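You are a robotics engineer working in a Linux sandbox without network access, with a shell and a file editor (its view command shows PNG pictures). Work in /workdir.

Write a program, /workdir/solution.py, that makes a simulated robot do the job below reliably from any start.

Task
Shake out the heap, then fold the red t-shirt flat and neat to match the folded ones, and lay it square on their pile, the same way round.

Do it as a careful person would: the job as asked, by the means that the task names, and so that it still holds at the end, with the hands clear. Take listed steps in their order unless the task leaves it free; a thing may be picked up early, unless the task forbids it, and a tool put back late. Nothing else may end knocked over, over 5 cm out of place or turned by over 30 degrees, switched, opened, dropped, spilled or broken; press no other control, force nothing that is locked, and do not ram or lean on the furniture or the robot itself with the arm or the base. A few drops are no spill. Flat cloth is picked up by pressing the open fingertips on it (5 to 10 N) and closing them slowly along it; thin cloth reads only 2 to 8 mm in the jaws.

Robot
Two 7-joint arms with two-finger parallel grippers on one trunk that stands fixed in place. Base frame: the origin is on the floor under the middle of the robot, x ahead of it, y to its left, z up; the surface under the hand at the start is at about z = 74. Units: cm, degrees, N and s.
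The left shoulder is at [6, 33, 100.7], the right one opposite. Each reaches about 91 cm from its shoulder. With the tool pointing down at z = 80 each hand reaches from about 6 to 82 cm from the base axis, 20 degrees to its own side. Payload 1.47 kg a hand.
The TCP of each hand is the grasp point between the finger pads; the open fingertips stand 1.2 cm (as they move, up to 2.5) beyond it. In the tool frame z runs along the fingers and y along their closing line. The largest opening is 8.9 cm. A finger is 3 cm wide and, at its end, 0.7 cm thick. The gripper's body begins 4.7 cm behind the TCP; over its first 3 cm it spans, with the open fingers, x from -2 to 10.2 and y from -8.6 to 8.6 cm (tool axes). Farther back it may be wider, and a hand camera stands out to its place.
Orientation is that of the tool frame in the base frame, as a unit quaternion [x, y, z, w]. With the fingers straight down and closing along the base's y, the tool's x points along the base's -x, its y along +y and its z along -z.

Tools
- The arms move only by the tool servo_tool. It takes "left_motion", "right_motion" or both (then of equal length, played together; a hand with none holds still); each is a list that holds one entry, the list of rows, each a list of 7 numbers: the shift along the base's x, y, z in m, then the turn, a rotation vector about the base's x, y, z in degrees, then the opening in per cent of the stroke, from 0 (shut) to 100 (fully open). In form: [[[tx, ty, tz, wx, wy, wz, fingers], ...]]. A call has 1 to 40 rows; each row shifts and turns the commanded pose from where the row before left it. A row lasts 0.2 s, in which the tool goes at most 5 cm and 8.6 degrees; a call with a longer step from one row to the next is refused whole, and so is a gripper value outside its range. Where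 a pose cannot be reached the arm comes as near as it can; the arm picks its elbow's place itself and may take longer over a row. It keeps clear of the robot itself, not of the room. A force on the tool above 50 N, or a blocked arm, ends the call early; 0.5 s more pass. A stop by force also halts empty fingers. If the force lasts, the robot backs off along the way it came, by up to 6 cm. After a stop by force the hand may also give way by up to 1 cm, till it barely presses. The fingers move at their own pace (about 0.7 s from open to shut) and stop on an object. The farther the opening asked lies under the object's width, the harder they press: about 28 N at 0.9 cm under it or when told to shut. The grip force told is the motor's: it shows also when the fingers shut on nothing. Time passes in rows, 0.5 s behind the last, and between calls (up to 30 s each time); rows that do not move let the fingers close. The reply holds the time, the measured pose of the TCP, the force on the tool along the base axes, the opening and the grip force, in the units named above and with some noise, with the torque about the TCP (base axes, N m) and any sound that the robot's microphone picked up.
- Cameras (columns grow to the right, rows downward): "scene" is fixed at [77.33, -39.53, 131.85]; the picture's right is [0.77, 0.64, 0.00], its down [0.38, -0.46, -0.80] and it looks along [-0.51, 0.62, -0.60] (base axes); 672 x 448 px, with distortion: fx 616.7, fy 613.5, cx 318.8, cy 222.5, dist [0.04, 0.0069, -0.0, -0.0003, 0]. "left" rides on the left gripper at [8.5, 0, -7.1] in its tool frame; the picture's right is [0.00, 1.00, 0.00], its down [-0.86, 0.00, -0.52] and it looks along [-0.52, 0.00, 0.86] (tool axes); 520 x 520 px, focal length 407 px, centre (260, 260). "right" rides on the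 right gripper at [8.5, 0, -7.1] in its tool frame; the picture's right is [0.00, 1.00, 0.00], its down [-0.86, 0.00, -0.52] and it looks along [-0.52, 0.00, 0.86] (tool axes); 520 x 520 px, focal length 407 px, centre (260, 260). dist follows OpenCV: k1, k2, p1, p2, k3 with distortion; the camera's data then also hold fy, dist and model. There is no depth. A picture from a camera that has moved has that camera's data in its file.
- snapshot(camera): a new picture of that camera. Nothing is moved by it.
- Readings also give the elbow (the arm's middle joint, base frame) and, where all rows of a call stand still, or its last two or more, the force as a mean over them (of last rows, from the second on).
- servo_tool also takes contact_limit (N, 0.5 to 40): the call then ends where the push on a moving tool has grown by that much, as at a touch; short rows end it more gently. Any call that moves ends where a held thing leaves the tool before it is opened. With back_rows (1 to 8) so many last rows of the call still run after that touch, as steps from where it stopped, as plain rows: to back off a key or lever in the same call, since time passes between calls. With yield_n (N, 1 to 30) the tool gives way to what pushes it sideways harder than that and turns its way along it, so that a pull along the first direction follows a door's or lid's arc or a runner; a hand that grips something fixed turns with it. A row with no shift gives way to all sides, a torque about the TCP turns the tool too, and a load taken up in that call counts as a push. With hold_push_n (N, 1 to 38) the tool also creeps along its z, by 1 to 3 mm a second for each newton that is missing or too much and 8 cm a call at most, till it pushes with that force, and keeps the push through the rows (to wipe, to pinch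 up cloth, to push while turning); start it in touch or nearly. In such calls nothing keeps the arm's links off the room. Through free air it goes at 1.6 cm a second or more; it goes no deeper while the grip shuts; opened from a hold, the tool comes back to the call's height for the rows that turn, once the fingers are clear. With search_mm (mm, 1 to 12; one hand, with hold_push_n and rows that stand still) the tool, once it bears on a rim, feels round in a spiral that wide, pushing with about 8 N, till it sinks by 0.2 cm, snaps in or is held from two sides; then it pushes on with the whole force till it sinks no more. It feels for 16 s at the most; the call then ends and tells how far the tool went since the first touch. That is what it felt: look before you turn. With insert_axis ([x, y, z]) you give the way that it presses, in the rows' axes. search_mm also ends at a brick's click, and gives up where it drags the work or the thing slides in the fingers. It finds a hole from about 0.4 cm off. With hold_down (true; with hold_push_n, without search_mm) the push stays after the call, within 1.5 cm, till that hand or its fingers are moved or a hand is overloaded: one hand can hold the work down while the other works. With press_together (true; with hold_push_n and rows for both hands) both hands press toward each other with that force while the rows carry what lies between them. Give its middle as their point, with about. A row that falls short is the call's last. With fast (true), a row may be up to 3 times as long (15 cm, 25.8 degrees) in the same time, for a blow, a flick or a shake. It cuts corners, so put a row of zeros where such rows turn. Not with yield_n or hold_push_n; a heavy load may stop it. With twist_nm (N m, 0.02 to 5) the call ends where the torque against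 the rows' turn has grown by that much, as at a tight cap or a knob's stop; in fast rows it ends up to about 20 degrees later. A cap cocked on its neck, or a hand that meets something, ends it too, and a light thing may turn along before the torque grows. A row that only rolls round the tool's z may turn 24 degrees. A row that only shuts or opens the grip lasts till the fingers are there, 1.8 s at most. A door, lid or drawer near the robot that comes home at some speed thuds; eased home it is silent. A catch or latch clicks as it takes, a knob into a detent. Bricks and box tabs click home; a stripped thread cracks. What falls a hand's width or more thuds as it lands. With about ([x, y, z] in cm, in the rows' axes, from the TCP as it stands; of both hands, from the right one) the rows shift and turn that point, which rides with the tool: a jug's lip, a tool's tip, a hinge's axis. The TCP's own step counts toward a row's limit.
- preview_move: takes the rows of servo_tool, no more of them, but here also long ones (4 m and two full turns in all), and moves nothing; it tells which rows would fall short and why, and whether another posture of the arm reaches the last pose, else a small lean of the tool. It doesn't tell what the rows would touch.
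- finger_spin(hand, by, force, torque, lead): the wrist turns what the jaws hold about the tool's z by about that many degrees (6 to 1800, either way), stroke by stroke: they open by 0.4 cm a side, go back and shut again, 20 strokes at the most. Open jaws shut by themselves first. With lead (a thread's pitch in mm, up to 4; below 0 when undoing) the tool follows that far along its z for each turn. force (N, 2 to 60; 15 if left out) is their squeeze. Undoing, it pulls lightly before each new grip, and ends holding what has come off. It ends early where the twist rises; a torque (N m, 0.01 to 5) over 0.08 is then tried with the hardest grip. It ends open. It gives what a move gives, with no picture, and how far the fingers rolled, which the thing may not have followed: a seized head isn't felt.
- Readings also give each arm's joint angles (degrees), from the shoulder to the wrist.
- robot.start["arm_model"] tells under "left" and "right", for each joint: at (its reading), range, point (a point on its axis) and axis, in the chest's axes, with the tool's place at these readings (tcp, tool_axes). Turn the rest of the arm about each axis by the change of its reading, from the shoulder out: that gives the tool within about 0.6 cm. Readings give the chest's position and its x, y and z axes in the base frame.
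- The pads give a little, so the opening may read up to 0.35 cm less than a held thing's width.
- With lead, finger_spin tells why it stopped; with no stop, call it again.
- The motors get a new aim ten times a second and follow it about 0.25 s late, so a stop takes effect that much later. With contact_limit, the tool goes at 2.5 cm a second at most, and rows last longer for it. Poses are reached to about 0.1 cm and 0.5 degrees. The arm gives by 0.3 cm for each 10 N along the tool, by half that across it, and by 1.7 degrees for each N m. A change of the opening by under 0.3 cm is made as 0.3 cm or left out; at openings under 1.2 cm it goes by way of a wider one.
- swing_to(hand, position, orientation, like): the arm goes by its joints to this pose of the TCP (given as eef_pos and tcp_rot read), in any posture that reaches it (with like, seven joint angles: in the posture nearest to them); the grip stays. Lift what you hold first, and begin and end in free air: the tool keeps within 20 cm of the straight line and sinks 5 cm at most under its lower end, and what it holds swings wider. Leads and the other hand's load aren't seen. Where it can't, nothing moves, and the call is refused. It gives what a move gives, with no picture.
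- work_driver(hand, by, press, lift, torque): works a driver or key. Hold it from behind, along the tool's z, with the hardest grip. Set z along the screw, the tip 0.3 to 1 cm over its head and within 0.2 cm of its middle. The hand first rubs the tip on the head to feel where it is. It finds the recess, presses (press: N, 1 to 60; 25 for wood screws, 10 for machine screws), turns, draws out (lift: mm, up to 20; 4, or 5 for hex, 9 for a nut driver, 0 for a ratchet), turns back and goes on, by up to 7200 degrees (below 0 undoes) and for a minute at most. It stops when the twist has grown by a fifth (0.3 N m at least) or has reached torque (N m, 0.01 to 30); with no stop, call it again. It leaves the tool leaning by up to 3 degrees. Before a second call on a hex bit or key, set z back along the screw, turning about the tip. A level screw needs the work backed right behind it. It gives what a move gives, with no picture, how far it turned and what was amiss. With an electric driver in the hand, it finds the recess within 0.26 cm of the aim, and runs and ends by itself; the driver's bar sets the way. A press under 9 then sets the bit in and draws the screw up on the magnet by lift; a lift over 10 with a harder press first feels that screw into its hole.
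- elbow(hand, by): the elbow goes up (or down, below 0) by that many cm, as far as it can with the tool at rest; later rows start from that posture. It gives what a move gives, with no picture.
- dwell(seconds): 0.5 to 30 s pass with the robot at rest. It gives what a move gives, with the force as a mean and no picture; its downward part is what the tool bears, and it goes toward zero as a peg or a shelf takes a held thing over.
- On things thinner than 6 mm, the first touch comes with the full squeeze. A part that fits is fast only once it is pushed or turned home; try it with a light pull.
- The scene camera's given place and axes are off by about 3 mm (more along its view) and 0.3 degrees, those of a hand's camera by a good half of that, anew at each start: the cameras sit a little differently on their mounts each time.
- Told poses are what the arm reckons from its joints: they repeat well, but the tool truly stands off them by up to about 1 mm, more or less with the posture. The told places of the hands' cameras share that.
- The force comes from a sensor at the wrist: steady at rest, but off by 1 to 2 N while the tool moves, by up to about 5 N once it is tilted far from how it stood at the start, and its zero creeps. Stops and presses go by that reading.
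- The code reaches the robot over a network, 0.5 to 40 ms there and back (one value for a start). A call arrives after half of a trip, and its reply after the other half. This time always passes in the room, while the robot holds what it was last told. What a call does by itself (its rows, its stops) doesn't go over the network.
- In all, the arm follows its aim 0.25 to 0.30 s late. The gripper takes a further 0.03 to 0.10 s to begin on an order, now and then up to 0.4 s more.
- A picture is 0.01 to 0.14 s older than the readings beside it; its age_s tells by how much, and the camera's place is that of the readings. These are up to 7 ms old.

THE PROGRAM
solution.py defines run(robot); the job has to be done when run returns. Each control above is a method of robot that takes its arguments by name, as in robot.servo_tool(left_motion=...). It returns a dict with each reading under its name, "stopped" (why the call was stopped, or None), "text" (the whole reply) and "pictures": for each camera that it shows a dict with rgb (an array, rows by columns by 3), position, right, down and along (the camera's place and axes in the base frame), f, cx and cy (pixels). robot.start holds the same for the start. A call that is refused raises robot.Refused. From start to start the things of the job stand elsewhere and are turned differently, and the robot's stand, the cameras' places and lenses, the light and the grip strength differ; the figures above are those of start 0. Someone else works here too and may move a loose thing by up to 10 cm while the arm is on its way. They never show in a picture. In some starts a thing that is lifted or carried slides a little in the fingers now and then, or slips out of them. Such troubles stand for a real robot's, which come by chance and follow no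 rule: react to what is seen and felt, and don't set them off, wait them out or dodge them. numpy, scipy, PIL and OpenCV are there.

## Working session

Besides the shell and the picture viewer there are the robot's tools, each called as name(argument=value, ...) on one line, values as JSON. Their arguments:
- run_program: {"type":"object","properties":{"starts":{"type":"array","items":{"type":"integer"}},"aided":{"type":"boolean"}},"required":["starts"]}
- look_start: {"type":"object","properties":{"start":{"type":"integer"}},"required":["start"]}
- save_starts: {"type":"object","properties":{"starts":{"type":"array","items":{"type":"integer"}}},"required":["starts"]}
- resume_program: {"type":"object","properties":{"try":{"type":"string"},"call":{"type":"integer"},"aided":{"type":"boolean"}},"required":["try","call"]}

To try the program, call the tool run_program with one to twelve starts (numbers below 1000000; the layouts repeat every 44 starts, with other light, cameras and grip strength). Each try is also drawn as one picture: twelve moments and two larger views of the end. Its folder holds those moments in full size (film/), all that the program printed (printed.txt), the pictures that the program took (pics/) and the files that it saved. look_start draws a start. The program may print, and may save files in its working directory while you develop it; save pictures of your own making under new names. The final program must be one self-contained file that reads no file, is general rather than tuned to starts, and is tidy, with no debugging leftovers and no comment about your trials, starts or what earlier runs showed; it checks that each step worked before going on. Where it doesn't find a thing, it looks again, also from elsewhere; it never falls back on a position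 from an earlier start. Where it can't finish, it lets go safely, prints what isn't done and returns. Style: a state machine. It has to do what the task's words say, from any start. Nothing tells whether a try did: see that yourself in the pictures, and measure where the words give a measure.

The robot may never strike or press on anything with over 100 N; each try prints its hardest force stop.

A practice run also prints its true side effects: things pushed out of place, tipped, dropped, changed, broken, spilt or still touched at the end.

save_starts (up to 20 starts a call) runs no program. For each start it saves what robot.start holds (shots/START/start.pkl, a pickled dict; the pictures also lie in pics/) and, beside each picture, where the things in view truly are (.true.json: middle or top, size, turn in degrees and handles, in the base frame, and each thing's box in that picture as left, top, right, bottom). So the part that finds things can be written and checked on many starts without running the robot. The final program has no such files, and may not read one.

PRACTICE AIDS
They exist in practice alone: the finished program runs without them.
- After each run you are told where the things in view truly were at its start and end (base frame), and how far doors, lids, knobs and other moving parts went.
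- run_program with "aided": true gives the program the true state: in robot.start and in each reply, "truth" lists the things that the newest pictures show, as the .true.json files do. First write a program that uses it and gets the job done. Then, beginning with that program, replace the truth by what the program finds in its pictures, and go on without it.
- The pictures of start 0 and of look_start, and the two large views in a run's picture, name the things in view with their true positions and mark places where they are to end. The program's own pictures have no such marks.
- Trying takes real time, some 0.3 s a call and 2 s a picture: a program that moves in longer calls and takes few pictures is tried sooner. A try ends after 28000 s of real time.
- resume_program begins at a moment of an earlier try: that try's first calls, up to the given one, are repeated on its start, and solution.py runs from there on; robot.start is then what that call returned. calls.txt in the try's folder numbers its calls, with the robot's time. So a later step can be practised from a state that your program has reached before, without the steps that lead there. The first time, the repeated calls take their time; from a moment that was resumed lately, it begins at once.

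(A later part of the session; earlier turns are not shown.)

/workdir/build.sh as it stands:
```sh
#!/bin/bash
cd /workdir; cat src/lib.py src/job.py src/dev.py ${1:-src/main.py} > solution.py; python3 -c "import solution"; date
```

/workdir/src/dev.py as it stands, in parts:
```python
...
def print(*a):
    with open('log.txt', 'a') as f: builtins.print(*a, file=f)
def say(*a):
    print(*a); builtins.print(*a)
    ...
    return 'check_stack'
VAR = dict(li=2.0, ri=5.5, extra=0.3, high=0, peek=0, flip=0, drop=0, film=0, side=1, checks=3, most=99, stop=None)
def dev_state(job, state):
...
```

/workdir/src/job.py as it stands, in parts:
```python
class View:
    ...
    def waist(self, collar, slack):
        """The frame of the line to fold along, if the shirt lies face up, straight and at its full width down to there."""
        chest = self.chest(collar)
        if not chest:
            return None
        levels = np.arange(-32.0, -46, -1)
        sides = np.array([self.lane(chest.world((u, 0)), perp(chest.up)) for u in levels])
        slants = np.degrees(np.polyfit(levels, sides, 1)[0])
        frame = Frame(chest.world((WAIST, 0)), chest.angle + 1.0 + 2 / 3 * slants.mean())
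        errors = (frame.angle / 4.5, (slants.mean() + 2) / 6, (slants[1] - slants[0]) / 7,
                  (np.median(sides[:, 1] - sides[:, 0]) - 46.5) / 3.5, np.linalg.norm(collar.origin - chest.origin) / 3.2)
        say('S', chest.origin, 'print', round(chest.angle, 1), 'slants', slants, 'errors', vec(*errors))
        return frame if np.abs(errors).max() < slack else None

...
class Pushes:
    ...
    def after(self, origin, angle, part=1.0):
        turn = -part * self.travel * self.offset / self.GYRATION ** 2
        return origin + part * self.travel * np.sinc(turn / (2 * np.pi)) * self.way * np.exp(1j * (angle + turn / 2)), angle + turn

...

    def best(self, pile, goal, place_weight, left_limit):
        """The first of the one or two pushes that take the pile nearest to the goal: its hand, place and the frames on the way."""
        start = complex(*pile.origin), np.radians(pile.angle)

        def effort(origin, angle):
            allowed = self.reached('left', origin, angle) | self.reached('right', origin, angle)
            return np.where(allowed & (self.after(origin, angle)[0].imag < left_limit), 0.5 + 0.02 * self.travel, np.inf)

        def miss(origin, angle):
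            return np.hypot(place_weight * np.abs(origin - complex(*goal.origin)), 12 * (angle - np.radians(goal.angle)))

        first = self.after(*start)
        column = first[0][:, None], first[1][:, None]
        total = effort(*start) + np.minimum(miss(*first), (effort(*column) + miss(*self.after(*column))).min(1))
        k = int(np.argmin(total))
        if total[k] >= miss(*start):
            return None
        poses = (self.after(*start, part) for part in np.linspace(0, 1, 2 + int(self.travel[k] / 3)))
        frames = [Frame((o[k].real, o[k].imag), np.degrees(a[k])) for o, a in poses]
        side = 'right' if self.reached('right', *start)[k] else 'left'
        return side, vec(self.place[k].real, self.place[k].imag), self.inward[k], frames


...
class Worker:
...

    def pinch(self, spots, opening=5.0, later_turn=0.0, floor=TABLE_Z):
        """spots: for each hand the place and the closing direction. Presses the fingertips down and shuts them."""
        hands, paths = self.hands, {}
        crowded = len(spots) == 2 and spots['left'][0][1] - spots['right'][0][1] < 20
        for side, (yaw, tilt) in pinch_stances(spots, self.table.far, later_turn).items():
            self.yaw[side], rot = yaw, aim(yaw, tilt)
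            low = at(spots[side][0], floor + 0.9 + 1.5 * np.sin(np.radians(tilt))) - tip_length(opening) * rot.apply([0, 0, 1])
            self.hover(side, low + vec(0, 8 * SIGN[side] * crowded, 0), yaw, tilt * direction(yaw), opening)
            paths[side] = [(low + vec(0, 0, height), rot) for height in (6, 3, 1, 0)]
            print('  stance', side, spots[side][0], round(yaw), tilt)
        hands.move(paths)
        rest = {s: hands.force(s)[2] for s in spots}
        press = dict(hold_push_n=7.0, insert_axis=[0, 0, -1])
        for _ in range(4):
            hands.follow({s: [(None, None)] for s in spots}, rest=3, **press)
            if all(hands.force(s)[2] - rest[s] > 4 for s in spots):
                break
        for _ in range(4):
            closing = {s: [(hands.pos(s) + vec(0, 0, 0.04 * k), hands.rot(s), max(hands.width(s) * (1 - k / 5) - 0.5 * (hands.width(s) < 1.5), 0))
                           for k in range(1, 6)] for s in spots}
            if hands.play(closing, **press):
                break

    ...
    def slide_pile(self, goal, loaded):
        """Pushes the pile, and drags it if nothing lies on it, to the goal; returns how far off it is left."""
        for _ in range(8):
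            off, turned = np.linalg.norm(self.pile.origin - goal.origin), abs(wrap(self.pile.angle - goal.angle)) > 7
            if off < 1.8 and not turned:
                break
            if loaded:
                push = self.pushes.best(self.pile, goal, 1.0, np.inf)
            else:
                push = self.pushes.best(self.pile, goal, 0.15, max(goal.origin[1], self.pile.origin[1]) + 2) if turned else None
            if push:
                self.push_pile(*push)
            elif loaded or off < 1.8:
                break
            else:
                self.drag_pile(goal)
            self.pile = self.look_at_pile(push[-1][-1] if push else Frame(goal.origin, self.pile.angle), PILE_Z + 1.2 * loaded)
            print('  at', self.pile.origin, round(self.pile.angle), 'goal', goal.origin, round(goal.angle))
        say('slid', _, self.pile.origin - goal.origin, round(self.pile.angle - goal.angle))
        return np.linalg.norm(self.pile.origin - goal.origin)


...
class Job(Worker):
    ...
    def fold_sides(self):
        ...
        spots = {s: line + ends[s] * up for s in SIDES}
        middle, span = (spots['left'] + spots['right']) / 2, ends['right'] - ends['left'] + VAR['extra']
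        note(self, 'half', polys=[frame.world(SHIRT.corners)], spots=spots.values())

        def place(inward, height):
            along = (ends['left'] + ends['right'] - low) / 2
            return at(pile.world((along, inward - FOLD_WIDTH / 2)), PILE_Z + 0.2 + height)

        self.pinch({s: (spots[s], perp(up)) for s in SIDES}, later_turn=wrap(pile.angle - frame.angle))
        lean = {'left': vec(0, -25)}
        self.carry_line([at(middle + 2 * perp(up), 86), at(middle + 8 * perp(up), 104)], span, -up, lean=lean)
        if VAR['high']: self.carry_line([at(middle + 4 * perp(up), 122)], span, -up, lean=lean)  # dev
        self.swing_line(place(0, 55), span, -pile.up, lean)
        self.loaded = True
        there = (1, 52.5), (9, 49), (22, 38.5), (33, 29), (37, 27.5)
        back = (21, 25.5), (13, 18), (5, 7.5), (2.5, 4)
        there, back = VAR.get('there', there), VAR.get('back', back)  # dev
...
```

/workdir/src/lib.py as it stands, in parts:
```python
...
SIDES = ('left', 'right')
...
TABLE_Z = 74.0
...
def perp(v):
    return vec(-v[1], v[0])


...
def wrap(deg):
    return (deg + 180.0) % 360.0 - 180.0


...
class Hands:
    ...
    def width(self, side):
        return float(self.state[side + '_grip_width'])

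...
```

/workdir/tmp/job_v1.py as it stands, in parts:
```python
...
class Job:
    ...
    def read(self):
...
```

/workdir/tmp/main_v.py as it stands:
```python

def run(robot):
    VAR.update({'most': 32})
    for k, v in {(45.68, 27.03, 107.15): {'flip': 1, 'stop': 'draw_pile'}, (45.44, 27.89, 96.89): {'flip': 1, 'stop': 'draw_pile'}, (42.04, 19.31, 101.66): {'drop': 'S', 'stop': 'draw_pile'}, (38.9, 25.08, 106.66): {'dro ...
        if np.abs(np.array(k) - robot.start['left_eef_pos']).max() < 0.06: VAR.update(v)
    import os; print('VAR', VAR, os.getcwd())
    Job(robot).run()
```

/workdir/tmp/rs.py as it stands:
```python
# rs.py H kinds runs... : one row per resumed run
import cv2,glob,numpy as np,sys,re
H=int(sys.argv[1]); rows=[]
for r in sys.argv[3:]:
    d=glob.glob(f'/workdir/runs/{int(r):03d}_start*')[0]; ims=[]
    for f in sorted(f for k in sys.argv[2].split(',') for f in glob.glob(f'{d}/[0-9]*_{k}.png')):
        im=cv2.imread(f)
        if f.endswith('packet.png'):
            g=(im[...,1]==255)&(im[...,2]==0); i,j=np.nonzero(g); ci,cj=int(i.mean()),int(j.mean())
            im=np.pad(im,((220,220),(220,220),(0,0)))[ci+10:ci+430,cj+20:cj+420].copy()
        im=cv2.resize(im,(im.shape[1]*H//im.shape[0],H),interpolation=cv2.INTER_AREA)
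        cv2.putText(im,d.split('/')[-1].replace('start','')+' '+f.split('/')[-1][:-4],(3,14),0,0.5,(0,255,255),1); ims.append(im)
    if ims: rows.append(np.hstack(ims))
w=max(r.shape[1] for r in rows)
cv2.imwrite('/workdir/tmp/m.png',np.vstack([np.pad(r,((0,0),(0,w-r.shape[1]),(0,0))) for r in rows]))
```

run_program(starts=[12,14,15,18,19,21,22,11,9,10,35,3], aided=true)

```text
start 12: the program ran to its end; ended at 250 s after 110 calls; force stops 0; side effects: none; picture: runs/035_start12/film.png
truly, at the start (base frame, cm): red work t-shirt middle [45.7, -3.7, 78.4], its own corners (two of the hem, then the upper outer ends) [[36.3, -4.5, 74.3], [46.7, -1.9, 74.2], [37.6, -16.3, 75.2], [38.8, 2.2, 74.1]], the middle of its top edge [56.6, -6.9, 74.4], 12% lying open
truly, at the end (base frame, cm): red work t-shirt middle [42.9, 22.5, 74.7], its own corners (two of the hem, then the upper outer ends) [[56.4, 47.5, 74.2], [58.5, 0.0, 74.7], [44.3, -2.8, 74.1], [48.8, 49.8, 74.7]], the middle of its top edge [61.0, 21.3, 74.3], 51% lying open; yellow cloth middle [40.4, 77.2, 76.0], its own corners [[47.1, 87.0, 74.1], [39.9, 80.9, 74.1], [26.6, 77.1, 74.1], [50.6, 69.7, 74.1]], 32% lying open
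D span 68.4
D span 61.2
S [76.9 14.2] print 0.6 slants [3.  3.5] errors [ 0.8  0.9  0.1 -0.4  0.1]

start 14: the program ran to its end; ended at 309 s after 134 calls; force stops 0; side effects: none; picture: runs/035_start14/film.png
truly, at the start (base frame, cm): red work t-shirt middle [57.3, -8.2, 78.4], its own corners (two of the hem, then the upper outer ends) [[66.7, -7.5, 74.3], [56.3, -10.1, 74.2], [65.4, 4.3, 75.2], [64.2, -14.2, 74.1]], the middle of its top edge [46.4, -5.1, 74.4], 12% lying open
truly, at the end (base frame, cm): red work t-shirt middle [53.4, 23.4, 74.7], its own corners (two of the hem, then the upper outer ends) [[66.1, 48.3, 74.2], [67.8, 2.3, 74.1], [59.8, -3.5, 74.2], [60.7, 51.5, 74.7]], the middle of its top edge [70.6, 23.6, 74.2], 50% lying open; yellow cloth middle [50.3, 77.3, 76.0], its own corners [[57.1, 87.0, 74.1], [49.9, 80.9, 74.1], [36.6, 77.1, 74.1], [60.6, 69.7, 74.1]], 32% lying open
D span 61.2
D span 73.9
SETBACK in spread the cloth is out of reach
SETBACK in spread the cloth is out of reach
D span 79.1
S [81.7 13.7] print -2.3 slants [ 3.5 -0.1] errors [-0.   0.6 -0.5 -0.7  0.1]

start 15: the program ran to its end; ended at 479 s after 208 calls; force stops 0; side effects: none; picture: runs/035_start15/film.png
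truly, at the start (base frame, cm): red work t-shirt middle [47.4, -13.2, 78.4], its own corners (two of the hem, then the upper outer ends) [[56.7, -12.5, 74.3], [46.3, -15.1, 74.2], [55.4, -0.7, 75.2], [54.2, -19.2, 74.1]], the middle of its top edge [36.4, -10.1, 74.4], 12% lying open
truly, at the end (base frame, cm): red work t-shirt middle [42.8, 22.0, 74.5], its own corners (two of the hem, then the upper outer ends) [[56.4, 46.5, 74.2], [57.9, 0.9, 74.1], [45.8, -3.5, 74.1], [48.0, 49.7, 66.8]], the middle of its top edge [60.3, 20.8, 74.5], 51% lying open; yellow cloth middle [40.3, 72.3, 76.0], its own corners [[47.1, 82.0, 74.1], [39.9, 75.9, 74.1], [26.6, 72.1, 74.1], [50.6, 64.7, 74.1]], 32% lying open
D span 71.7
SETBACK in spread test
D span 65.3
D span 73.8
D span 67.9
S [76.6  8.8] print -0.5 slants [13.5  3.9] errors [ 1.4  1.8 -1.4 -0.5  0.8]
S [78.1  5.3] print -3.3 slants [3.3 1. ] errors [-0.2  0.7 -0.3 -0.2  0.6]

start 18: the program ran to its end; ended at 623 s after 279 calls; force stops 0; side effects: none; picture: runs/035_start18/film.png
truly, at the start (base frame, cm): red work t-shirt middle [50.7, -3.7, 78.4], its own corners (two of the hem, then the upper outer ends) [[41.3, -4.5, 74.3], [51.7, -1.9, 74.2], [42.6, -16.2, 75.2], [43.8, 2.2, 74.1]], the middle of its top edge [61.6, -6.9, 74.4], 12% lying open
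truly, at the end (base frame, cm): red work t-shirt middle [48.4, 23.8, 74.9], its own corners (two of the hem, then the upper outer ends) [[58.5, 43.8, 74.1], [63.3, 1.7, 74.2], [57.7, 4.3, 74.7], [54.5, 49.7, 75.9]], the middle of its top edge [66.0, 26.1, 74.5], 46% lying open; yellow cloth middle [45.3, 77.3, 76.0], its own corners [[52.1, 87.0, 74.1], [44.9, 80.9, 74.1], [31.6, 77.1, 74.1], [55.6, 69.7, 74.1]], 32% lying open
D span 68.2
SETBACK in spread test
SETBACK in spread a hand is empty
D span 34.4
D span 76.8
D span 64.1
SETBACK in spread the cloth is out of reach
SETBACK in spread the cloth is out of reach
D span 68.8
S [85.1 13. ] print 8.2 slants [ 1.  -2.8] errors [ 1.9  0.2 -0.5 -1.2  0.9]
S [85.4 12.4] print 1.4 slants [ 2.8 -2.2] errors [ 0.6  0.4 -0.7 -0.8  0.8]

start 19: the program ran to its end; ended at 351 s after 159 calls; force stops 0; side effects: none; picture: runs/035_start19/film.png
truly, at the start (base frame, cm): red work t-shirt middle [47.4, -13.2, 78.4], its own corners (two of the hem, then the upper outer ends) [[56.7, -12.5, 74.3], [46.3, -15.1, 74.2], [55.4, -0.7, 75.2], [54.2, -19.2, 74.1]], the middle of its top edge [36.4, -10.1, 74.4], 12% lying open
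truly, at the end (base frame, cm): red work t-shirt middle [42.8, 22.1, 74.6], its own corners (two of the hem, then the upper outer ends) [[56.7, 46.4, 74.2], [56.1, 1.3, 74.2], [48.4, -3.2, 74.1], [46.9, 48.9, 67.9]], the middle of its top edge [61.2, 21.9, 74.2], 50% lying open; yellow cloth middle [40.3, 72.3, 76.0], its own corners [[47.1, 82.0, 74.1], [39.9, 75.9, 74.1], [26.6, 72.1, 74.1], [50.6, 64.7, 74.1]], 32% lying open
D span 73.8
S [76.8  8.2] print -0.1 slants [-4.  -4.6] errors [-0.4 -0.4 -0.1 -0.1  0.5]
swing refused right [ 42.1 -12.   94.2] it found no way there; nothing moved
SETBACK in fold_half test
D span 50.7
S [77.9  8.7] print 4.1 slants [-16.9  89.7] errors [  6.5   6.4  15.2 -13.3   0.4]
S [76.7  8.7] print 3.5 slants [-3.7 -5.2] errors [ 0.3 -0.4 -0.2 -0.1  0.1]

start 21: the program ran to its end; ended at 896 s after 419 calls; force stops 0; side effects: none; picture: runs/035_start21/film.png
truly, at the start (base frame, cm): red work t-shirt middle [52.4, -13.2, 78.4], its own corners (two of the hem, then the upper outer ends) [[61.7, -12.5, 74.3], [51.3, -15.1, 74.2], [60.4, -0.7, 75.2], [59.2, -19.2, 74.1]], the middle of its top edge [41.4, -10.1, 74.4], 12% lying open
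truly, at the end (base frame, cm): red work t-shirt middle [54.4, 13.6, 74.1], its own corners (two of the hem, then the upper outer ends) [[26.2, 33.5, 69.8], [25.8, -0.5, 59.9], [61.4, -9.6, 75.4], [67.0, 31.0, 74.1]], the middle of its top edge [73.1, 7.4, 74.2], 64% lying open
D span 72.0
S [82.   6.7] print -2.4 slants [-1.3 -1. ] errors [-0.5  0.1  0.  -0.   0.3]
SETBACK in fold_half test
SETBACK in shake_out no end of the shirt trails on the table
D span 45.9
D span 63.1
D span 50.0
D span 63.8
D span 67.7
D span 72.3
D span 65.9
D span 73.5
Not done: the shirt is not folded and stacked; stopped at spread

start 22: the program ran to its end; ended at 1047 s after 483 calls; force stops 0; side effects: none; picture: runs/035_start22/film.png
truly, at the start (base frame, cm): red work t-shirt middle [47.4, -13.2, 78.4], its own corners (two of the hem, then the upper outer ends) [[56.7, -12.5, 74.3], [46.3, -15.1, 74.2], [55.4, -0.7, 75.2], [54.2, -19.2, 74.1]], the middle of its top edge [36.4, -10.1, 74.4], 12% lying open
truly, at the end (base frame, cm): red work t-shirt middle [42.8, 22.2, 74.8], its own corners (two of the hem, then the upper outer ends) [[55.5, 44.9, 74.2], [56.2, 1.3, 74.2], [46.3, -3.3, 74.1], [45.2, 48.2, 73.9]], the middle of its top edge [60.4, 21.1, 74.5], 50% lying open; yellow cloth middle [40.3, 72.3, 76.0], its own corners [[47.1, 82.0, 74.1], [39.9, 75.9, 74.1], [26.6, 72.1, 74.1], [50.6, 64.7, 74.1]], 32% lying open
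D span 71.7
S [77.7  6.8] print -4.3 slants [0.4 6.2] errors [-0.3  0.9  0.8 -0.4  0.3]
H [63.5 22.6] 2 skew 0.1 length 36.1 sides [-23.3  24.7]
slid 2 [0.9 0.1] 4
H [63.5 22.6] 2 skew 0.0 length 36.1 sides [-23.3  24.7]
near [-18.9 -19.7 -18.2 -18.5] far [15.3 16.7 17.  14.9] right [-12.8 -14.  -13.2] left [12.7 14.  14. ] top 83.9
slid 2 [ 0.8 -0.6] 1
D span 67.1
D span 60.7
S [78.4  8.5] print -4.1 slants [ 5.6 13. ] errors [ 0.7  1.9  1.1 -2.6  0.7]
D span 60.6
D span 56.0
D span 64.8
D span 59.4
D span 61.6
D span 63.8
S [78.   9.5] print -1.3 slants [4.1 4.5] errors [ 0.6  1.   0.1 -0.6  0.5]

start 11: the program ran to its end; ended at 820 s after 382 calls; force stops 1, the hardest at 50 N; side effects: none; picture: runs/035_start11/film.png
truly, at the start (base frame, cm): red work t-shirt middle [40.7, -3.7, 78.4], its own corners (two of the hem, then the upper outer ends) [[31.3, -4.5, 74.3], [41.7, -1.9, 74.2], [32.6, -16.2, 75.2], [33.8, 2.2, 74.1]], the middle of its top edge [51.6, -6.9, 74.4], 12% lying open
truly, at the end (base frame, cm): red work t-shirt middle [50.4, -54.1, 79.3], its own corners (two of the hem, then the upper outer ends) [[60.7, -58.7, 78.1], [63.6, -61.4, 78.1], [55.1, -52.8, 78.8], [56.2, -61.5, 78.0]], the middle of its top edge [68.9, -55.6, 78.1], 28% lying open
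D span 64.9
S [71.8 12.2] print -2.1 slants [-3.3 -3.6] errors [-0.7 -0.2 -0.  -0.3  0.3]
H [61.9 24.2] 0 skew -2.4 length 35.2 sides [-25.2  23.1]
slid 2 [-0.1  0. ] 2
H [61.9 24.1] 0 skew -2.3 length 35.2 sides [-25.2  23.1]
SETBACK in fold_sides test
slid 2 [ 0.5 -0.1] 0
D span 43.4
D span 54.1
D span 65.6
D span 62.4
S [71.9 14. ] print -1.5 slants [1.5 6.6] errors [ 0.5  1.   0.7 -0.2  0.2]
H [61.9 22.5] 2 skew 2.1 length 35.0 sides [-23.1  25.7]
slid 2 [0.1 0. ] 1
H [61.9 22.5] 2 skew 2.0 length 35.0 sides [-23.1  25.7]
near [-17.5 -18.2 -17.4 -17.9] far [17.5 17.7 17.6 14.8] right [-12.9 -14.  -13.6] left [12.8 13.6 13.4] top 82.1
over 0.0 chest [-0.8  0.2] -3.9
slid 3 [ 1.  -1.1] -1

start 9: the program ran to its end; ended at 272 s after 124 calls; force stops 0; side effects: none; picture: runs/035_start9/film.png
truly, at the start (base frame, cm): red work t-shirt middle [57.4, -13.2, 78.4], its own corners (two of the hem, then the upper outer ends) [[66.7, -12.5, 74.3], [56.3, -15.1, 74.2], [65.4, -0.7, 75.2], [64.2, -19.2, 74.1]], the middle of its top edge [46.4, -10.1, 74.4], 12% lying open; folded red t-shirt middle [60.7, -50.8, 76.9], turned -88.0 degrees; folded red t-shirt middle [62.4, -50.2, 74.9], turned -91.0 degrees
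truly, at the end (base frame, cm): red work t-shirt middle [60.7, -50.4, 79.2], its own corners (two of the hem, then the upper outer ends) [[73.6, -47.3, 78.1], [74.5, -55.0, 78.0], [66.0, -48.7, 78.6], [66.9, -56.2, 78.0]], the middle of its top edge [78.9, -47.8, 78.1], 29% lying open
D span 72.0
S [82.3  8.3] print 1.1 slants [-6.1 -5.9] errors [-0.4 -0.7  0.  -0.2  0.6]
H [72.2 22. ] -1 skew -0.9 length 36.0 sides [-24.1  24. ]
slid 2 [-0.5  0.3] -1
H [72.2 22. ] -1 skew -0.9 length 36.0 sides [-24.1  24. ]
near [-17.1 -17.8 -17.8 -17.6] far [17.3 18.4 18.4 16.2] right [-12.9 -14.6 -13.3] left [12.9 13.9 13.8] top 82.4
over 0.0 chest [-0.3  0.9] -1.6
slid 2 [1.6 0.5] 5

start 10: the program ran to its end; ended at 287 s after 131 calls; force stops 0; side effects: none; picture: runs/035_start10/film.png
truly, at the start (base frame, cm): red work t-shirt middle [57.3, -3.2, 78.4], its own corners (two of the hem, then the upper outer ends) [[66.7, -2.5, 74.3], [56.3, -5.1, 74.2], [65.4, 9.3, 75.2], [64.2, -9.2, 74.1]], the middle of its top edge [46.4, -0.1, 74.4], 12% lying open; folded red t-shirt middle [60.2, -39.1, 76.9], turned -93.0 degrees; folded red t-shirt middle [61.9, -39.2, 74.9], turned -95.0 degrees
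truly, at the end (base frame, cm): red work t-shirt middle [58.3, -37.9, 79.0], its own corners (two of the hem, then the upper outer ends) [[73.2, -37.5, 78.1], [71.5, -46.3, 78.1], [63.0, -34.0, 79.3], [63.2, -44.6, 78.0]], the middle of its top edge [75.9, -38.6, 78.1], 28% lying open
D span 73.4
S [82.4 18.1] print 2.5 slants [-6.8 -5.2] errors [-0.1 -0.7  0.2 -0.3  0.5]
H [72.5 22.6] 2 skew 0.0 length 35.1 sides [-23.1  25.5]
slid 3 [-0.9  0.2] 2
H [72.5 22.7] 1 skew 0.0 length 35.3 sides [-23.4  24.9]
near [-17.7 -17.7 -17.8 -18. ] far [16.1 16.8 17.1 14.9] right [-12.9 -13.4 -13.1] left [13.9 14.2 14.5] top 81.4
over 0.0 chest [-1.8  1.3] -1.1
slid 2 [-0.3  1.2] 0

start 35: the program ran to its end; ended at 333 s after 164 calls; force stops 0; side effects: none; picture: runs/035_start35/film.png
truly, at the start (base frame, cm): red work t-shirt middle [42.3, -8.3, 78.4], its own corners (two of the hem, then the upper outer ends) [[51.7, -7.5, 74.3], [41.3, -10.1, 74.2], [50.4, 4.3, 75.2], [49.2, -14.2, 74.1]], the middle of its top edge [31.4, -5.1, 74.4], 12% lying open; folded red t-shirt middle [50.7, -41.8, 76.9], turned -81.0 degrees; folded red t-shirt middle [52.0, -40.2, 74.9], turned -83.0 degrees
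truly, at the end (base frame, cm): red work t-shirt middle [49.6, -43.8, 79.1], its own corners (two of the hem, then the upper outer ends) [[63.5, -43.2, 78.1], [64.4, -49.8, 78.1], [54.0, -41.0, 79.4], [54.3, -49.8, 78.0]], the middle of its top edge [66.8, -40.9, 78.1], 28% lying open
D span 73.5
S [72.5 12. ] print -1.9 slants [-2.4  5.9] errors [ 0.1  0.6  1.2 -0.3  0.1]
S [73.5 13.6] print -1.8 slants [-1.3  2.9] errors [-0.1  0.5  0.6 -0.2  0.1]
H [62.1 22.5] 1 skew 0.6 length 35.2 sides [-24.   24.8]
slid 3 [-0.1  0.4] 0
H [62.1 22.4] 1 skew 0.5 length 35.2 sides [-24.2  24.8]
near [-17.3 -17.5 -17.7 -17.8] far [16.4 17.4 17.2 15.3] right [-13.5 -14.9 -13.9] left [12.8 13.1 13.3] top 81.9
over 0.0 chest [-1.3  0. ] -2.2
slid 4 [ 0.1 -1.7] -1

start 3: the program ran to its end; ended at 290 s after 132 calls; force stops 0; side effects: none; picture: runs/035_start3/film.png
truly, at the start (base frame, cm): red work t-shirt middle [50.7, -3.7, 78.4], its own corners (two of the hem, then the upper outer ends) [[41.3, -4.5, 74.3], [51.7, -1.9, 74.2], [42.6, -16.3, 75.2], [43.8, 2.2, 74.1]], the middle of its top edge [61.6, -6.9, 74.4], 12% lying open; folded red t-shirt middle [53.3, -42.5, 76.9], turned -88.0 degrees; folded red t-shirt middle [54.8, -41.8, 74.9], turned -90.0 degrees
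truly, at the end (base frame, cm): red work t-shirt middle [52.2, -42.7, 79.1], its own corners (two of the hem, then the upper outer ends) [[66.5, -41.1, 78.1], [65.7, -49.4, 78.1], [56.6, -41.4, 79.1], [56.9, -49.4, 78.0]], the middle of its top edge [69.7, -41.3, 78.3], 29% lying open
D span 66.5
S [82.  13.1] print 1.4 slants [-2.4 -4.4] errors [ 0.  -0.2 -0.3 -0.3  0.4]
H [66.6 22.8] 1 skew 0.6 length 35.4 sides [-23.5  25.1]
slid 2 [-0.1 -0.2] 3
H [66.6 22.8] 1 skew 0.6 length 35.4 sides [-23.5  25.1]
near [-17.6 -17.1 -17.8 -17.4] far [16.6 17.5 17.5 15.3] right [-12.8 -14.6 -13.4] left [12.9 14.  13.7] top 81.6
over 0.0 chest [-1.4  1. ] -2.1
slid 3 [0.4 0. ] 0
```

```bash
cd /workdir; python3 tmp/t16.py 35; FLOW=1 python3 tmp/sheet.py 035 half,packet,side 270 1800 9 10 35 3 11 22
```

```text
start10 H [ 14.3  24.1  12.  -22.1   3.  -26.3   2.3  29.8] 77.2 P [13.2  1.5 12.1 -7.5  2.9  4.4  3.6 -6.2] 81.4 wl 0.42 3.5 wr 0.65 0.65
start11 H [ 13.   26.   12.9 -22.    0.4 -24.    3.5  28.7] 77.3 P [ 8.6 -2.9 11.9 -5.3  2.5  2.2  4.5 -6.3] 82.1 wl 0.24 0.24 wr 0.48 0.48
start22 H [ 11.1  25.7  10.3 -21.5   2.1 -30.7   5.6  27.7] 77.8 P [ 7.5 -0.7 10.7 -3.7  3.3  1.5  2.1 -7.1] 83.9 wl 0.35 3.43 wr 0.49 0.49
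start3 H [ 13.4  26.   12.  -20.2   2.7 -27.6   6.6  26.5] 77.5 P [13.2  0.9 12.1 -7.3  3.3  0.9  3.3 -7. ] 81.6 wl 0.48 0.48 wr 0.77 0.71
start35 H [ 13.   25.8  12.  -21.4   5.1 -24.2   2.2  28.8] 78.2 P [12.3 -1.6 12.5 -8.2  3.3  1.8  2.5 -6.9] 81.9 wl 0.4 0.4 wr 0.77 0.73
start9 H [  9.5  24.3  12.2 -20.8   2.9 -26.6   5.4  27.9] 78.2 P [12.2  1.4 12.2 -6.3  4.5  1.   4.4 -6.7] 82.4 wl 0.44 0.4 wr 0.48 0.48
```

View /workdir/tmp/m.png

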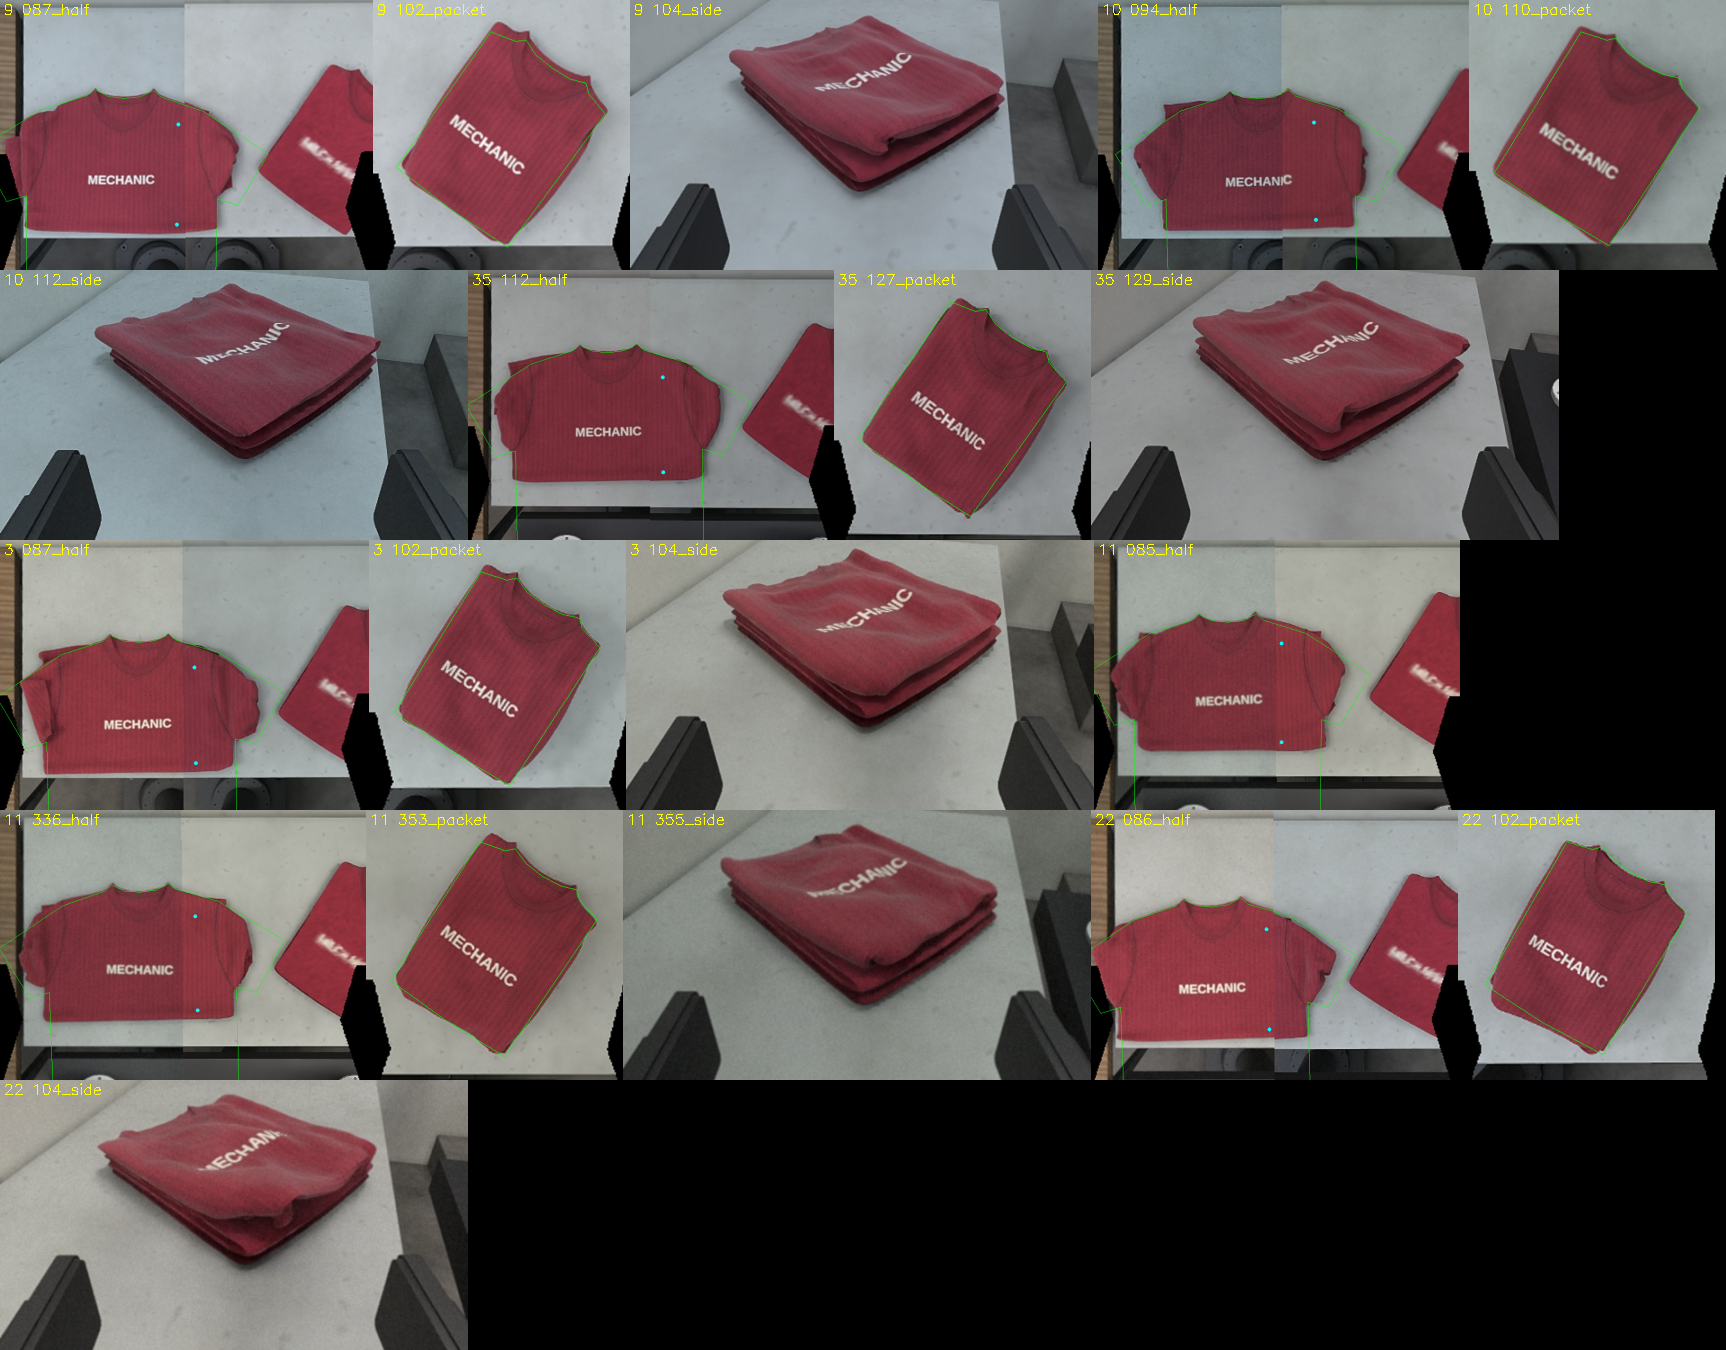

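```bash
cd /workdir && python3 - <<'E'
j=open('src/job.py').read()
def sub(a,b):
    global j
    assert j.count(a)==1,(j.count(a),a)
    j=j.replace(a,b)
sub("def pinch(self, spots, opening=5.0, later_turn=0.0, floor=TABLE_Z):","def pinch(self, spots, opening=5.0, later_turn=0.0, floor=TABLE_Z, force=7.0):")
sub("press = dict(hold_push_n=7.0, insert_axis=[0, 0, -1])","press = dict(hold_push_n=force, insert_axis=[0, 0, -1])")
sub("self.pinch({s: (spots[s], perp(up)) for s in SIDES}, later_turn=wrap(pile.angle - frame.angle))","self.pinch({s: (spots[s], perp(up)) for s in SIDES}, VAR['po'], wrap(pile.angle - frame.angle), force=VAR['pf'])\n        say('widths', [self.hands.width(s) for s in SIDES])")
open('src/job.py','w').write(j)
d=open('src/dev.py').read()
d=d.replace("VAR = dict(","VAR = dict(po=5.0, pf=7.0, ")
open('src/dev.py','w').write(d)
E
python3 tmp/mkres.py "dict(stop='return_pile',checks=1)" "[('035_start22','fold_sides',0,dict(po=7.0)),('035_start22','fold_sides',0,dict(pf=10.0)),('035_start22','fold_sides',0,dict(po=7.0,pf=10.0,ri=6.5))]" && ./build.sh tmp/main_v.py
cd tmp/w; python3 ../t17.py 016 017 026 035 > ../t17.txt; grep 035 ../t17.txt; cat > ../t18.py <<'E'
import numpy as np,re
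R=[]
for l in open('../t17.txt'):
    a,b=l.split('|'); a=a.split()[1:]; b=b.split()
    d={k:float(v) for k,v in zip(a[::2],a[1::2])}; d.update({'H'+k:float(v) for k,v in zip(b[::2],b[1::2])})
    if abs(d['used'])>90 or abs(d['sr']-d['sl'])>7 or d['Hw']<43: continue
    R.append(d)
G=lambda k:np.array([r[k] for r in R])
tot=G('Hmid')+G('Hhemshift'); sd=(G('sr')+G('sl'))/2
for name,y in (('total',tot),('skew',G('Hskew')),('du',G('Hdu')),('hemshift',G('Hhemshift'))):
  for feats in (('used','pr','sd'),('used','pr','sr','sl')):
    X=np.column_stack([sd if f=='sd' else G(f) for f in feats]+[np.ones(len(R))])
    c,*_=np.linalg.lstsq(X,y,rcond=None); print(name,feats,c.round(2),'res',(X@c-y).std().round(2),'sd',y.std().round(2),len(R))
E
python3 ../t18.py; grep -n 'STOP' /workdir/runs/035_start11/log.txt | grep -v 'as was asked' | cut -c1-250
```

```text
36 035_start22 83
37 035_start22 83
38 035_start22 83
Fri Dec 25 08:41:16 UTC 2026
035_10 pr +2.5 col +2.0 sr -4.2 sl -2.7 mid +2.5 used -0.6 depth -33.9 hemz +0.8 hemy +1.5 | skew +0.0 len 35.1 mid +1.2 hemshift -0.1 du +2.7 hemu -4.7 w 46.1
035_11 pr -2.1 col -0.9 sr -5.2 sl -5.6 mid +0.4 used -3.4 depth -34.0 hemz -0.4 hemy +1.9 | skew -2.4 len 35.2 mid -1.2 hemshift +0.8 du -0.1 hemu -5.0 w 45.6
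035_11 pr -1.5 col +3.9 sr -0.2 sl +5.0 mid -1.8 used +2.2 depth -33.9 hemz +1.2 hemy -2.9 | skew +2.1 len 35.0 mid +1.3 hemshift +0.7 du -0.3 hemu -4.9 w 48.0
035_22 pr -4.3 col +2.0 sr -3.9 sl +1.9 mid -1.1 used -1.2 depth -33.9 hemz +1.1 hemy +0.6 | skew +0.1 len 36.1 mid +0.7 hemshift +1.2 du +0.4 hemu -7.2 w 47.2
035_3 pr +1.4 col +1.4 sr -1.1 sl -3.3 mid +0.6 used +0.1 depth -34.0 hemz -0.3 hemy +1.1 | skew +0.6 len 35.4 mid +0.8 hemshift +2.1 du +1.3 hemu -5.2 w 46.2
035_35 pr -1.8 col +1.3 sr -2.9 sl +1.3 mid +0.5 used -0.3 depth -34.0 hemz +0.2 hemy -2.8 | skew +0.6 len 35.2 mid +0.3 hemshift +1.8 du +0.6 hemu -5.4 w 47.2
035_9 pr +1.1 col +1.4 sr -5.0 sl -4.7 mid +1.2 used -1.9 depth -34.0 hemz +1.2 hemy +3.1 | skew -0.9 len 36.0 mid -0.1 hemshift +1.8 du -2.7 hemu -7.1 w 45.1
total ('used', 'pr', 'sd') [ 1.31 -0.54 -0.92 -0.69] res 1.1 sd 1.85 31
total ('used', 'pr', 'sr', 'sl') [ 1.24 -0.42 -0.69 -0.27 -0.92] res 1.03 sd 1.85 31
skew ('used', 'pr', 'sd') [ 1.   -0.51 -0.61 -1.47] res 1.2 sd 1.61 31
skew ('used', 'pr', 'sr', 'sl') [ 0.94 -0.4  -0.51 -0.13 -1.68] res 1.15 sd 1.61 31
du ('used', 'pr', 'sd') [-1.03  0.48  0.66  1.16] res 1.2 sd 1.64 31
du ('used', 'pr', 'sr', 'sl') [-1.05  0.51  0.28  0.38  1.1 ] res 1.19 sd 1.64 31
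hemshift ('used', 'pr', 'sd') [ 0.66 -0.26 -0.43  0.18] res 0.78 sd 1.08 31
hemshift ('used', 'pr', 'sr', 'sl') [ 0.64 -0.22 -0.28 -0.17  0.11] res 0.77 sd 1.08 31
952:#361 servo n=12  t=779.7 (+2.7, wall 27/5002) STOP stopped in row 11 (right hand): the force on the tool passed its limit at 50 N (the readings are from after the stop); the commanded pose is now the measured one
```

```bash
cd /workdir && sed -n '935,975p' runs/035_start11/log.txt | cut -c1-200; grep '^table' runs/035_start11/log.txt
```

```text
near [-17.5 -18.2 -17.4 -17.9] far [17.5 17.7 17.6 14.8] right [-12.9 -14.  -13.6] left [12.8 13.6 13.4] top 82.1
== packet H [[52.7, -40.2, 78.2], [54.1, -44.0, 78.1]] S [[50.4, -32.5, 78.9], [47.4, -40.7, 78.0]] N [61.5, -41.1, 78.1] open 0.28 top 82.1
#354 servo n=12  t=766.2 (+3.1, wall 3/4965) 
     l [35.1  9.  96.9] F[-0.8  0.1 -1. ] w8.88 j[  81  -97 -114  168  -80    9  -36] e[ 6 62 95]
#355 snap left
#356 servo n=5  t=767.9 (+1.7, wall 1/4967) 
     l [ 35.    9.1 117.1] F[-0.4  0.3 -0.4] w8.88 j[ 73 -67 -29 154 -44  32  20] e[  1  58 116]
#357 servo n=7  t=770.0 (+2.1, wall 2/4969) 
     l [ 36.2  31.  133. ] F[-0.6  0.1  0.3] w8.88 j[ 51 -51 -12 108 -34  88  31] e[ -6  49 123]
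over 0.0 chest [-0.8  0.2] -3.9
STATE return_pile
#358 swing n=0  t=772.9 (+2.9, wall 3/4972) 
     r [ 29.5 -18.9  92.9] F[ 0.2  0.6 -0.6] w8.84 j[ 64 -44 -30 156 -23  66 -95] e[  1 -50 125]
#359 servo n=3  t=774.0 (+1.1, wall 1/4972) 
     r [ 29.5 -19.   81.8] F[ 0.   0.3 -0.3] w8.84 j[ 66 -28 -41 166 -28  40 -95] e[  5 -44 128]
#360 servo n=2 {'contact_limit': 8.0} t=777.0 (+3.0, wall 3/4975) 
     r [ 29.5 -18.9  75.9] F[ 0.   0.5 -0.2] w8.84 j[  73  -10  -48  168  -22   21 -100] e[  9 -36 130]
#361 servo n=12  t=779.7 (+2.7, wall 27/5002) STOP stopped in row 11 (right hand): the force on the tool passed its limit at 50 N (the readings are from after the stop); the commanded pose is now the 
     r [ 41.9 -25.   76.2] F[-0.5  1.9  1.4] w8.92 j[  71   12  -55  149   22   26 -144] e[ 13 -26 129]
     TEXT stops so far: 1, the hardest at 50 N | stopped in row 11 (right hand): the force on the tool passed its limit at 50 N (the readings are from after the stop); the commanded pose is now the me
#362 servo n=1  t=780.5 (+0.8, wall 2/5005) 
     r [ 39.9 -23.4  76.1] F[-0.1  0.5 -0.2] w8.84 j[  76    9  -57  153   18   24 -137] e[ 12 -27 129]
     TEXT stops so far: 1, the hardest at 50 N
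#363 servo n=5  t=782.2 (+1.7, wall 1/5006) 
     r [ 39.9 -23.4  98.1] F[ 0.   0.4 -0.1] w8.88 j[  66  -33  -43  136  -23   71 -102] e[  4 -46 127]
     TEXT stops so far: 1, the hardest at 50 N
push right 0.0 [-19.4   2. ] -> [ 58.2 -41.5] -42
#364 servo n=18  t=786.4 (+4.2, wall 2/5008) 
     r [ 52.2 -41.5 133. ] F[-0.1  0.5 -0.6] w8.84 j[ 30 -19 -31  85  -8  77  -4] e[  3 -38 130]
     TEXT stops so far: 1, the hardest at 50 N
#365 snap right
pile [ 56.4 -39.9] -40.92463582353716 103.49522315301377
== pile H [[61.0, -47.7, 78.1], [61.9, -51.6, 78.1]] S [[59.7, -39.7, 78.8], [55.7, -47.5, 78.0]] N [69.6, -49.7, 78.1] open 0.29 top 82.1
  at [ 56.4 -39.9] -41 goal [ 51.5 -53.8] -6
#366 swing n=0  t=788.8 (+2.4, wall 1/5010) 
     r [ 60.2 -19.3  92.9] F[ 0.3  0.2 -0.3] w8.84 j[ 14  19   0  99   0  62 -35] e[ 20 -30 127]
     TEXT stops so far: 1, the hardest at 50 N
#367 servo n=3  t=790.1 (+1.3, wall 1/5011) 
     r [ 61.  -19.3  81.8] F[ 0.1  0.4 -0.5] w8.84 j[ 13  28   1 104   0  48 -35] e[ 24 -29 124]
     TEXT stops so far: 1, the hardest at 50 N
#368 servo n=2 {'contact_limit': 8.0} t=793.9 (+3.8, wall 3/5013) 
table {'near': 19.25, 'far': 79.25, 'left': 53.0}
```

resume_program(try="035_start22", call=83, aided=true)

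```text
start 22: the program ran to its end; ended at 236 s after 23 calls; force stops 0; side effects: shirt pile was pushed out of place; picture: runs/036_start22/film.png
truly, at the start (base frame, cm): red work t-shirt middle [47.4, -13.2, 78.4], its own corners (two of the hem, then the upper outer ends) [[56.7, -12.5, 74.3], [46.3, -15.1, 74.2], [55.4, -0.7, 75.2], [54.2, -19.2, 74.1]], the middle of its top edge [36.4, -10.1, 74.4], 12% lying open
truly, at the end (base frame, cm): red work t-shirt middle [47.5, -32.4, 79.2], its own corners (two of the hem, then the upper outer ends) [[60.1, -36.3, 78.1], [55.0, -45.3, 78.1], [52.9, -34.4, 78.5], [49.3, -39.2, 78.0]], the middle of its top edge [63.5, -41.4, 78.1], 30% lying open
H [63.5 22.6] 2 skew 0.0 length 36.1 sides [-23.3  24.7]
widths [0.8, 0.77]
near [-19.2 -19.  -18.3 -18.2] far [15.  16.9 17.2 15.3] right [-14.6 -15.7 -14.8] left [12.5 14.  14.1] top 83.8
over 0.0 chest [-1.9  0.3] -0.6
```

resume_program(try="035_start22", call=83, aided=true)

```text
start 22: the program ran to its end; ended at 233 s after 23 calls; force stops 0; side effects: shirt pile was pushed out of place; picture: runs/037_start22/film.png
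truly, at the start (base frame, cm): red work t-shirt middle [47.4, -13.2, 78.4], its own corners (two of the hem, then the upper outer ends) [[56.7, -12.5, 74.3], [46.3, -15.1, 74.2], [55.4, -0.7, 75.2], [54.2, -19.2, 74.1]], the middle of its top edge [36.4, -10.1, 74.4], 12% lying open
truly, at the end (base frame, cm): red work t-shirt middle [47.4, -31.1, 79.3], its own corners (two of the hem, then the upper outer ends) [[56.3, -37.8, 78.3], [56.7, -40.8, 78.1], [53.5, -32.8, 79.1], [49.4, -39.5, 78.0]], the middle of its top edge [63.8, -41.2, 78.1], 29% lying open
H [63.5 22.7] 2 skew 0.5 length 36.2 sides [-23.1  25. ]
widths [0.38, 0.53]
near [-19.  -19.6 -18.4 -18.6] far [15.6 17.2 17.1 15.1] right [-13.2 -14.2 -13.3] left [13.5 14.3 13.9] top 83.0
over 0.0 chest [-2.   1.3] -0.6
```

resume_program(try="035_start22", call=83, aided=true)

```text
start 22: the program ran to its end; ended at 236 s after 22 calls; force stops 0; side effects: shirt pile was pushed out of place; picture: runs/038_start22/film.png
truly, at the start (base frame, cm): red work t-shirt middle [47.4, -13.2, 78.4], its own corners (two of the hem, then the upper outer ends) [[56.7, -12.5, 74.3], [46.3, -15.1, 74.2], [55.4, -0.7, 75.2], [54.2, -19.2, 74.1]], the middle of its top edge [36.4, -10.1, 74.4], 12% lying open
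truly, at the end (base frame, cm): red work t-shirt middle [47.7, -32.6, 79.1], its own corners (two of the hem, then the upper outer ends) [[60.9, -36.8, 78.3], [55.7, -44.0, 78.1], [52.8, -34.1, 78.4], [49.8, -40.3, 78.0]], the middle of its top edge [63.3, -41.5, 78.1], 29% lying open
H [63.5 22.6] 2 skew 0.1 length 36.1 sides [-23.3  24.7]
widths [0.8, 0.8]
near [-18.5 -19.  -18.4 -18.3] far [15.3 16.9 17.2 15.4] right [-13.4 -14.4 -14.3] left [13.1 13.6 13.7] top 81.9
over 0.0 chest [-2.   0.2] -1.4
```

```bash
cd /workdir && python3 tmp/t16.py 36 37 38; python3 tmp/rs.py 300 packet,side 36 37 38
```

```text
start22 H [ 11.1  25.7  10.3 -21.5   2.1 -30.7   5.6  27.7] 77.8 P [10.7  2.4 10.9 -8.   3.5  0.3  2.9 -5.6] 83.8 wl 0.77 3.43 wr 0.77 0.73
start22 H [ 11.1  25.6  10.3 -21.6   2.1 -30.8   5.6  27.6] 77.8 P [ 8.2 -0.9 10.  -3.3  3.2  2.   3.1 -5.8] 83.0 wl 0.32 3.53 wr 0.49 0.49
start22 H [ 11.1  25.7  10.3 -21.5   2.1 -30.7   5.6  27.7] 77.8 P [11.6  2.3 10.8 -6.5  3.3  0.5  3.8 -6.3] 81.9 wl 0.73 0.77 wr 0.77 0.77
```

View /workdir/tmp/m.png

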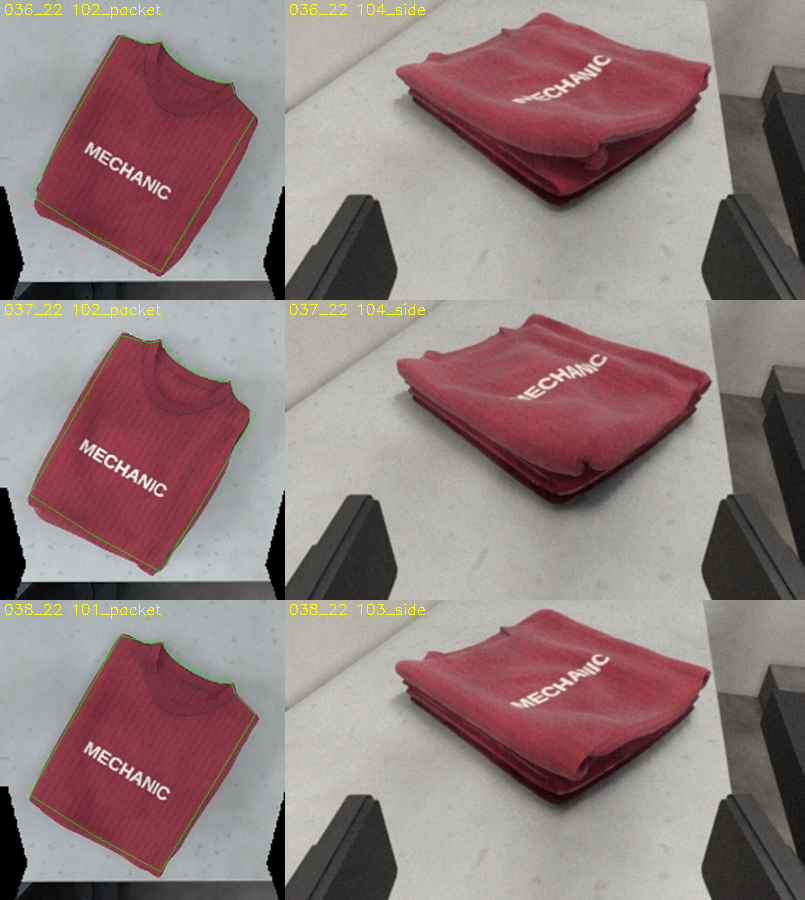

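```bash
cd /workdir && python3 - <<'E'
j=open('src/job.py').read()
def sub(a,b):
    global j
    assert j.count(a)==1,(j.count(a),a)
    j=j.replace(a,b)
sub("def best(self, pile, goal, place_weight, left_limit):","def best(self, pile, goal, place_weight, table, left_limit):")
sub('''            return np.where(allowed & (self.after(origin, angle)[0].imag < left_limit), 0.5 + 0.02 * self.travel, np.inf)''',
'''            end, turn = self.after(origin, angle)
            far_corner = end.real + 17 * np.abs(np.cos(turn)) + 14 * np.abs(np.sin(turn))
            allowed = allowed & (end.imag < left_limit) & (end.real > table.near + 13) & (far_corner < table.far - 3)
            return np.where(allowed, 0.5 + 0.02 * self.travel, np.inf)''')
sub("self.pushes.best(self.pile, goal, 1.0, np.inf)","self.pushes.best(self.pile, goal, 1.0, self.table, np.inf)")
sub("self.pushes.best(self.pile, goal, 0.15, max(","self.pushes.best(self.pile, goal, 0.15, self.table, max(")
sub("chest.angle + 1.0 + 2 / 3 * slants.mean()","chest.angle + 0.3 + 0.6 * slants.mean()")
open('src/job.py','w').write(j)
d=open('src/dev.py').read()
d=d.replace("po=5.0, pf=7.0, li=2.0, ri=5.5","po=7.0, pf=10.0, li=2.0, ri=6.5")
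open('src/dev.py','w').write(d)
E
grep -l "Pushes\|pushes" tmp/*.py
python3 tmp/mkres.py "dict(stop='return_pile',checks=1)" "[('035_start22','fold_sides',0,dict(li=3.0)),('035_start22','fold_sides',0,dict(pf=7.0)),('026_start7','fold_sides',0,dict()),('026_start7','fold_sides',0,dict(li=3.0))]" && ./build.sh tmp/main_v.py
```

```text
tmp/job_v5.py
tmp/job_v6.py
tmp/job_v7_tip.py
tmp/t9.py
39 035_start22 83
40 035_start22 83
41 026_start7 84
42 026_start7 84
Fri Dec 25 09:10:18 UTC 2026
```

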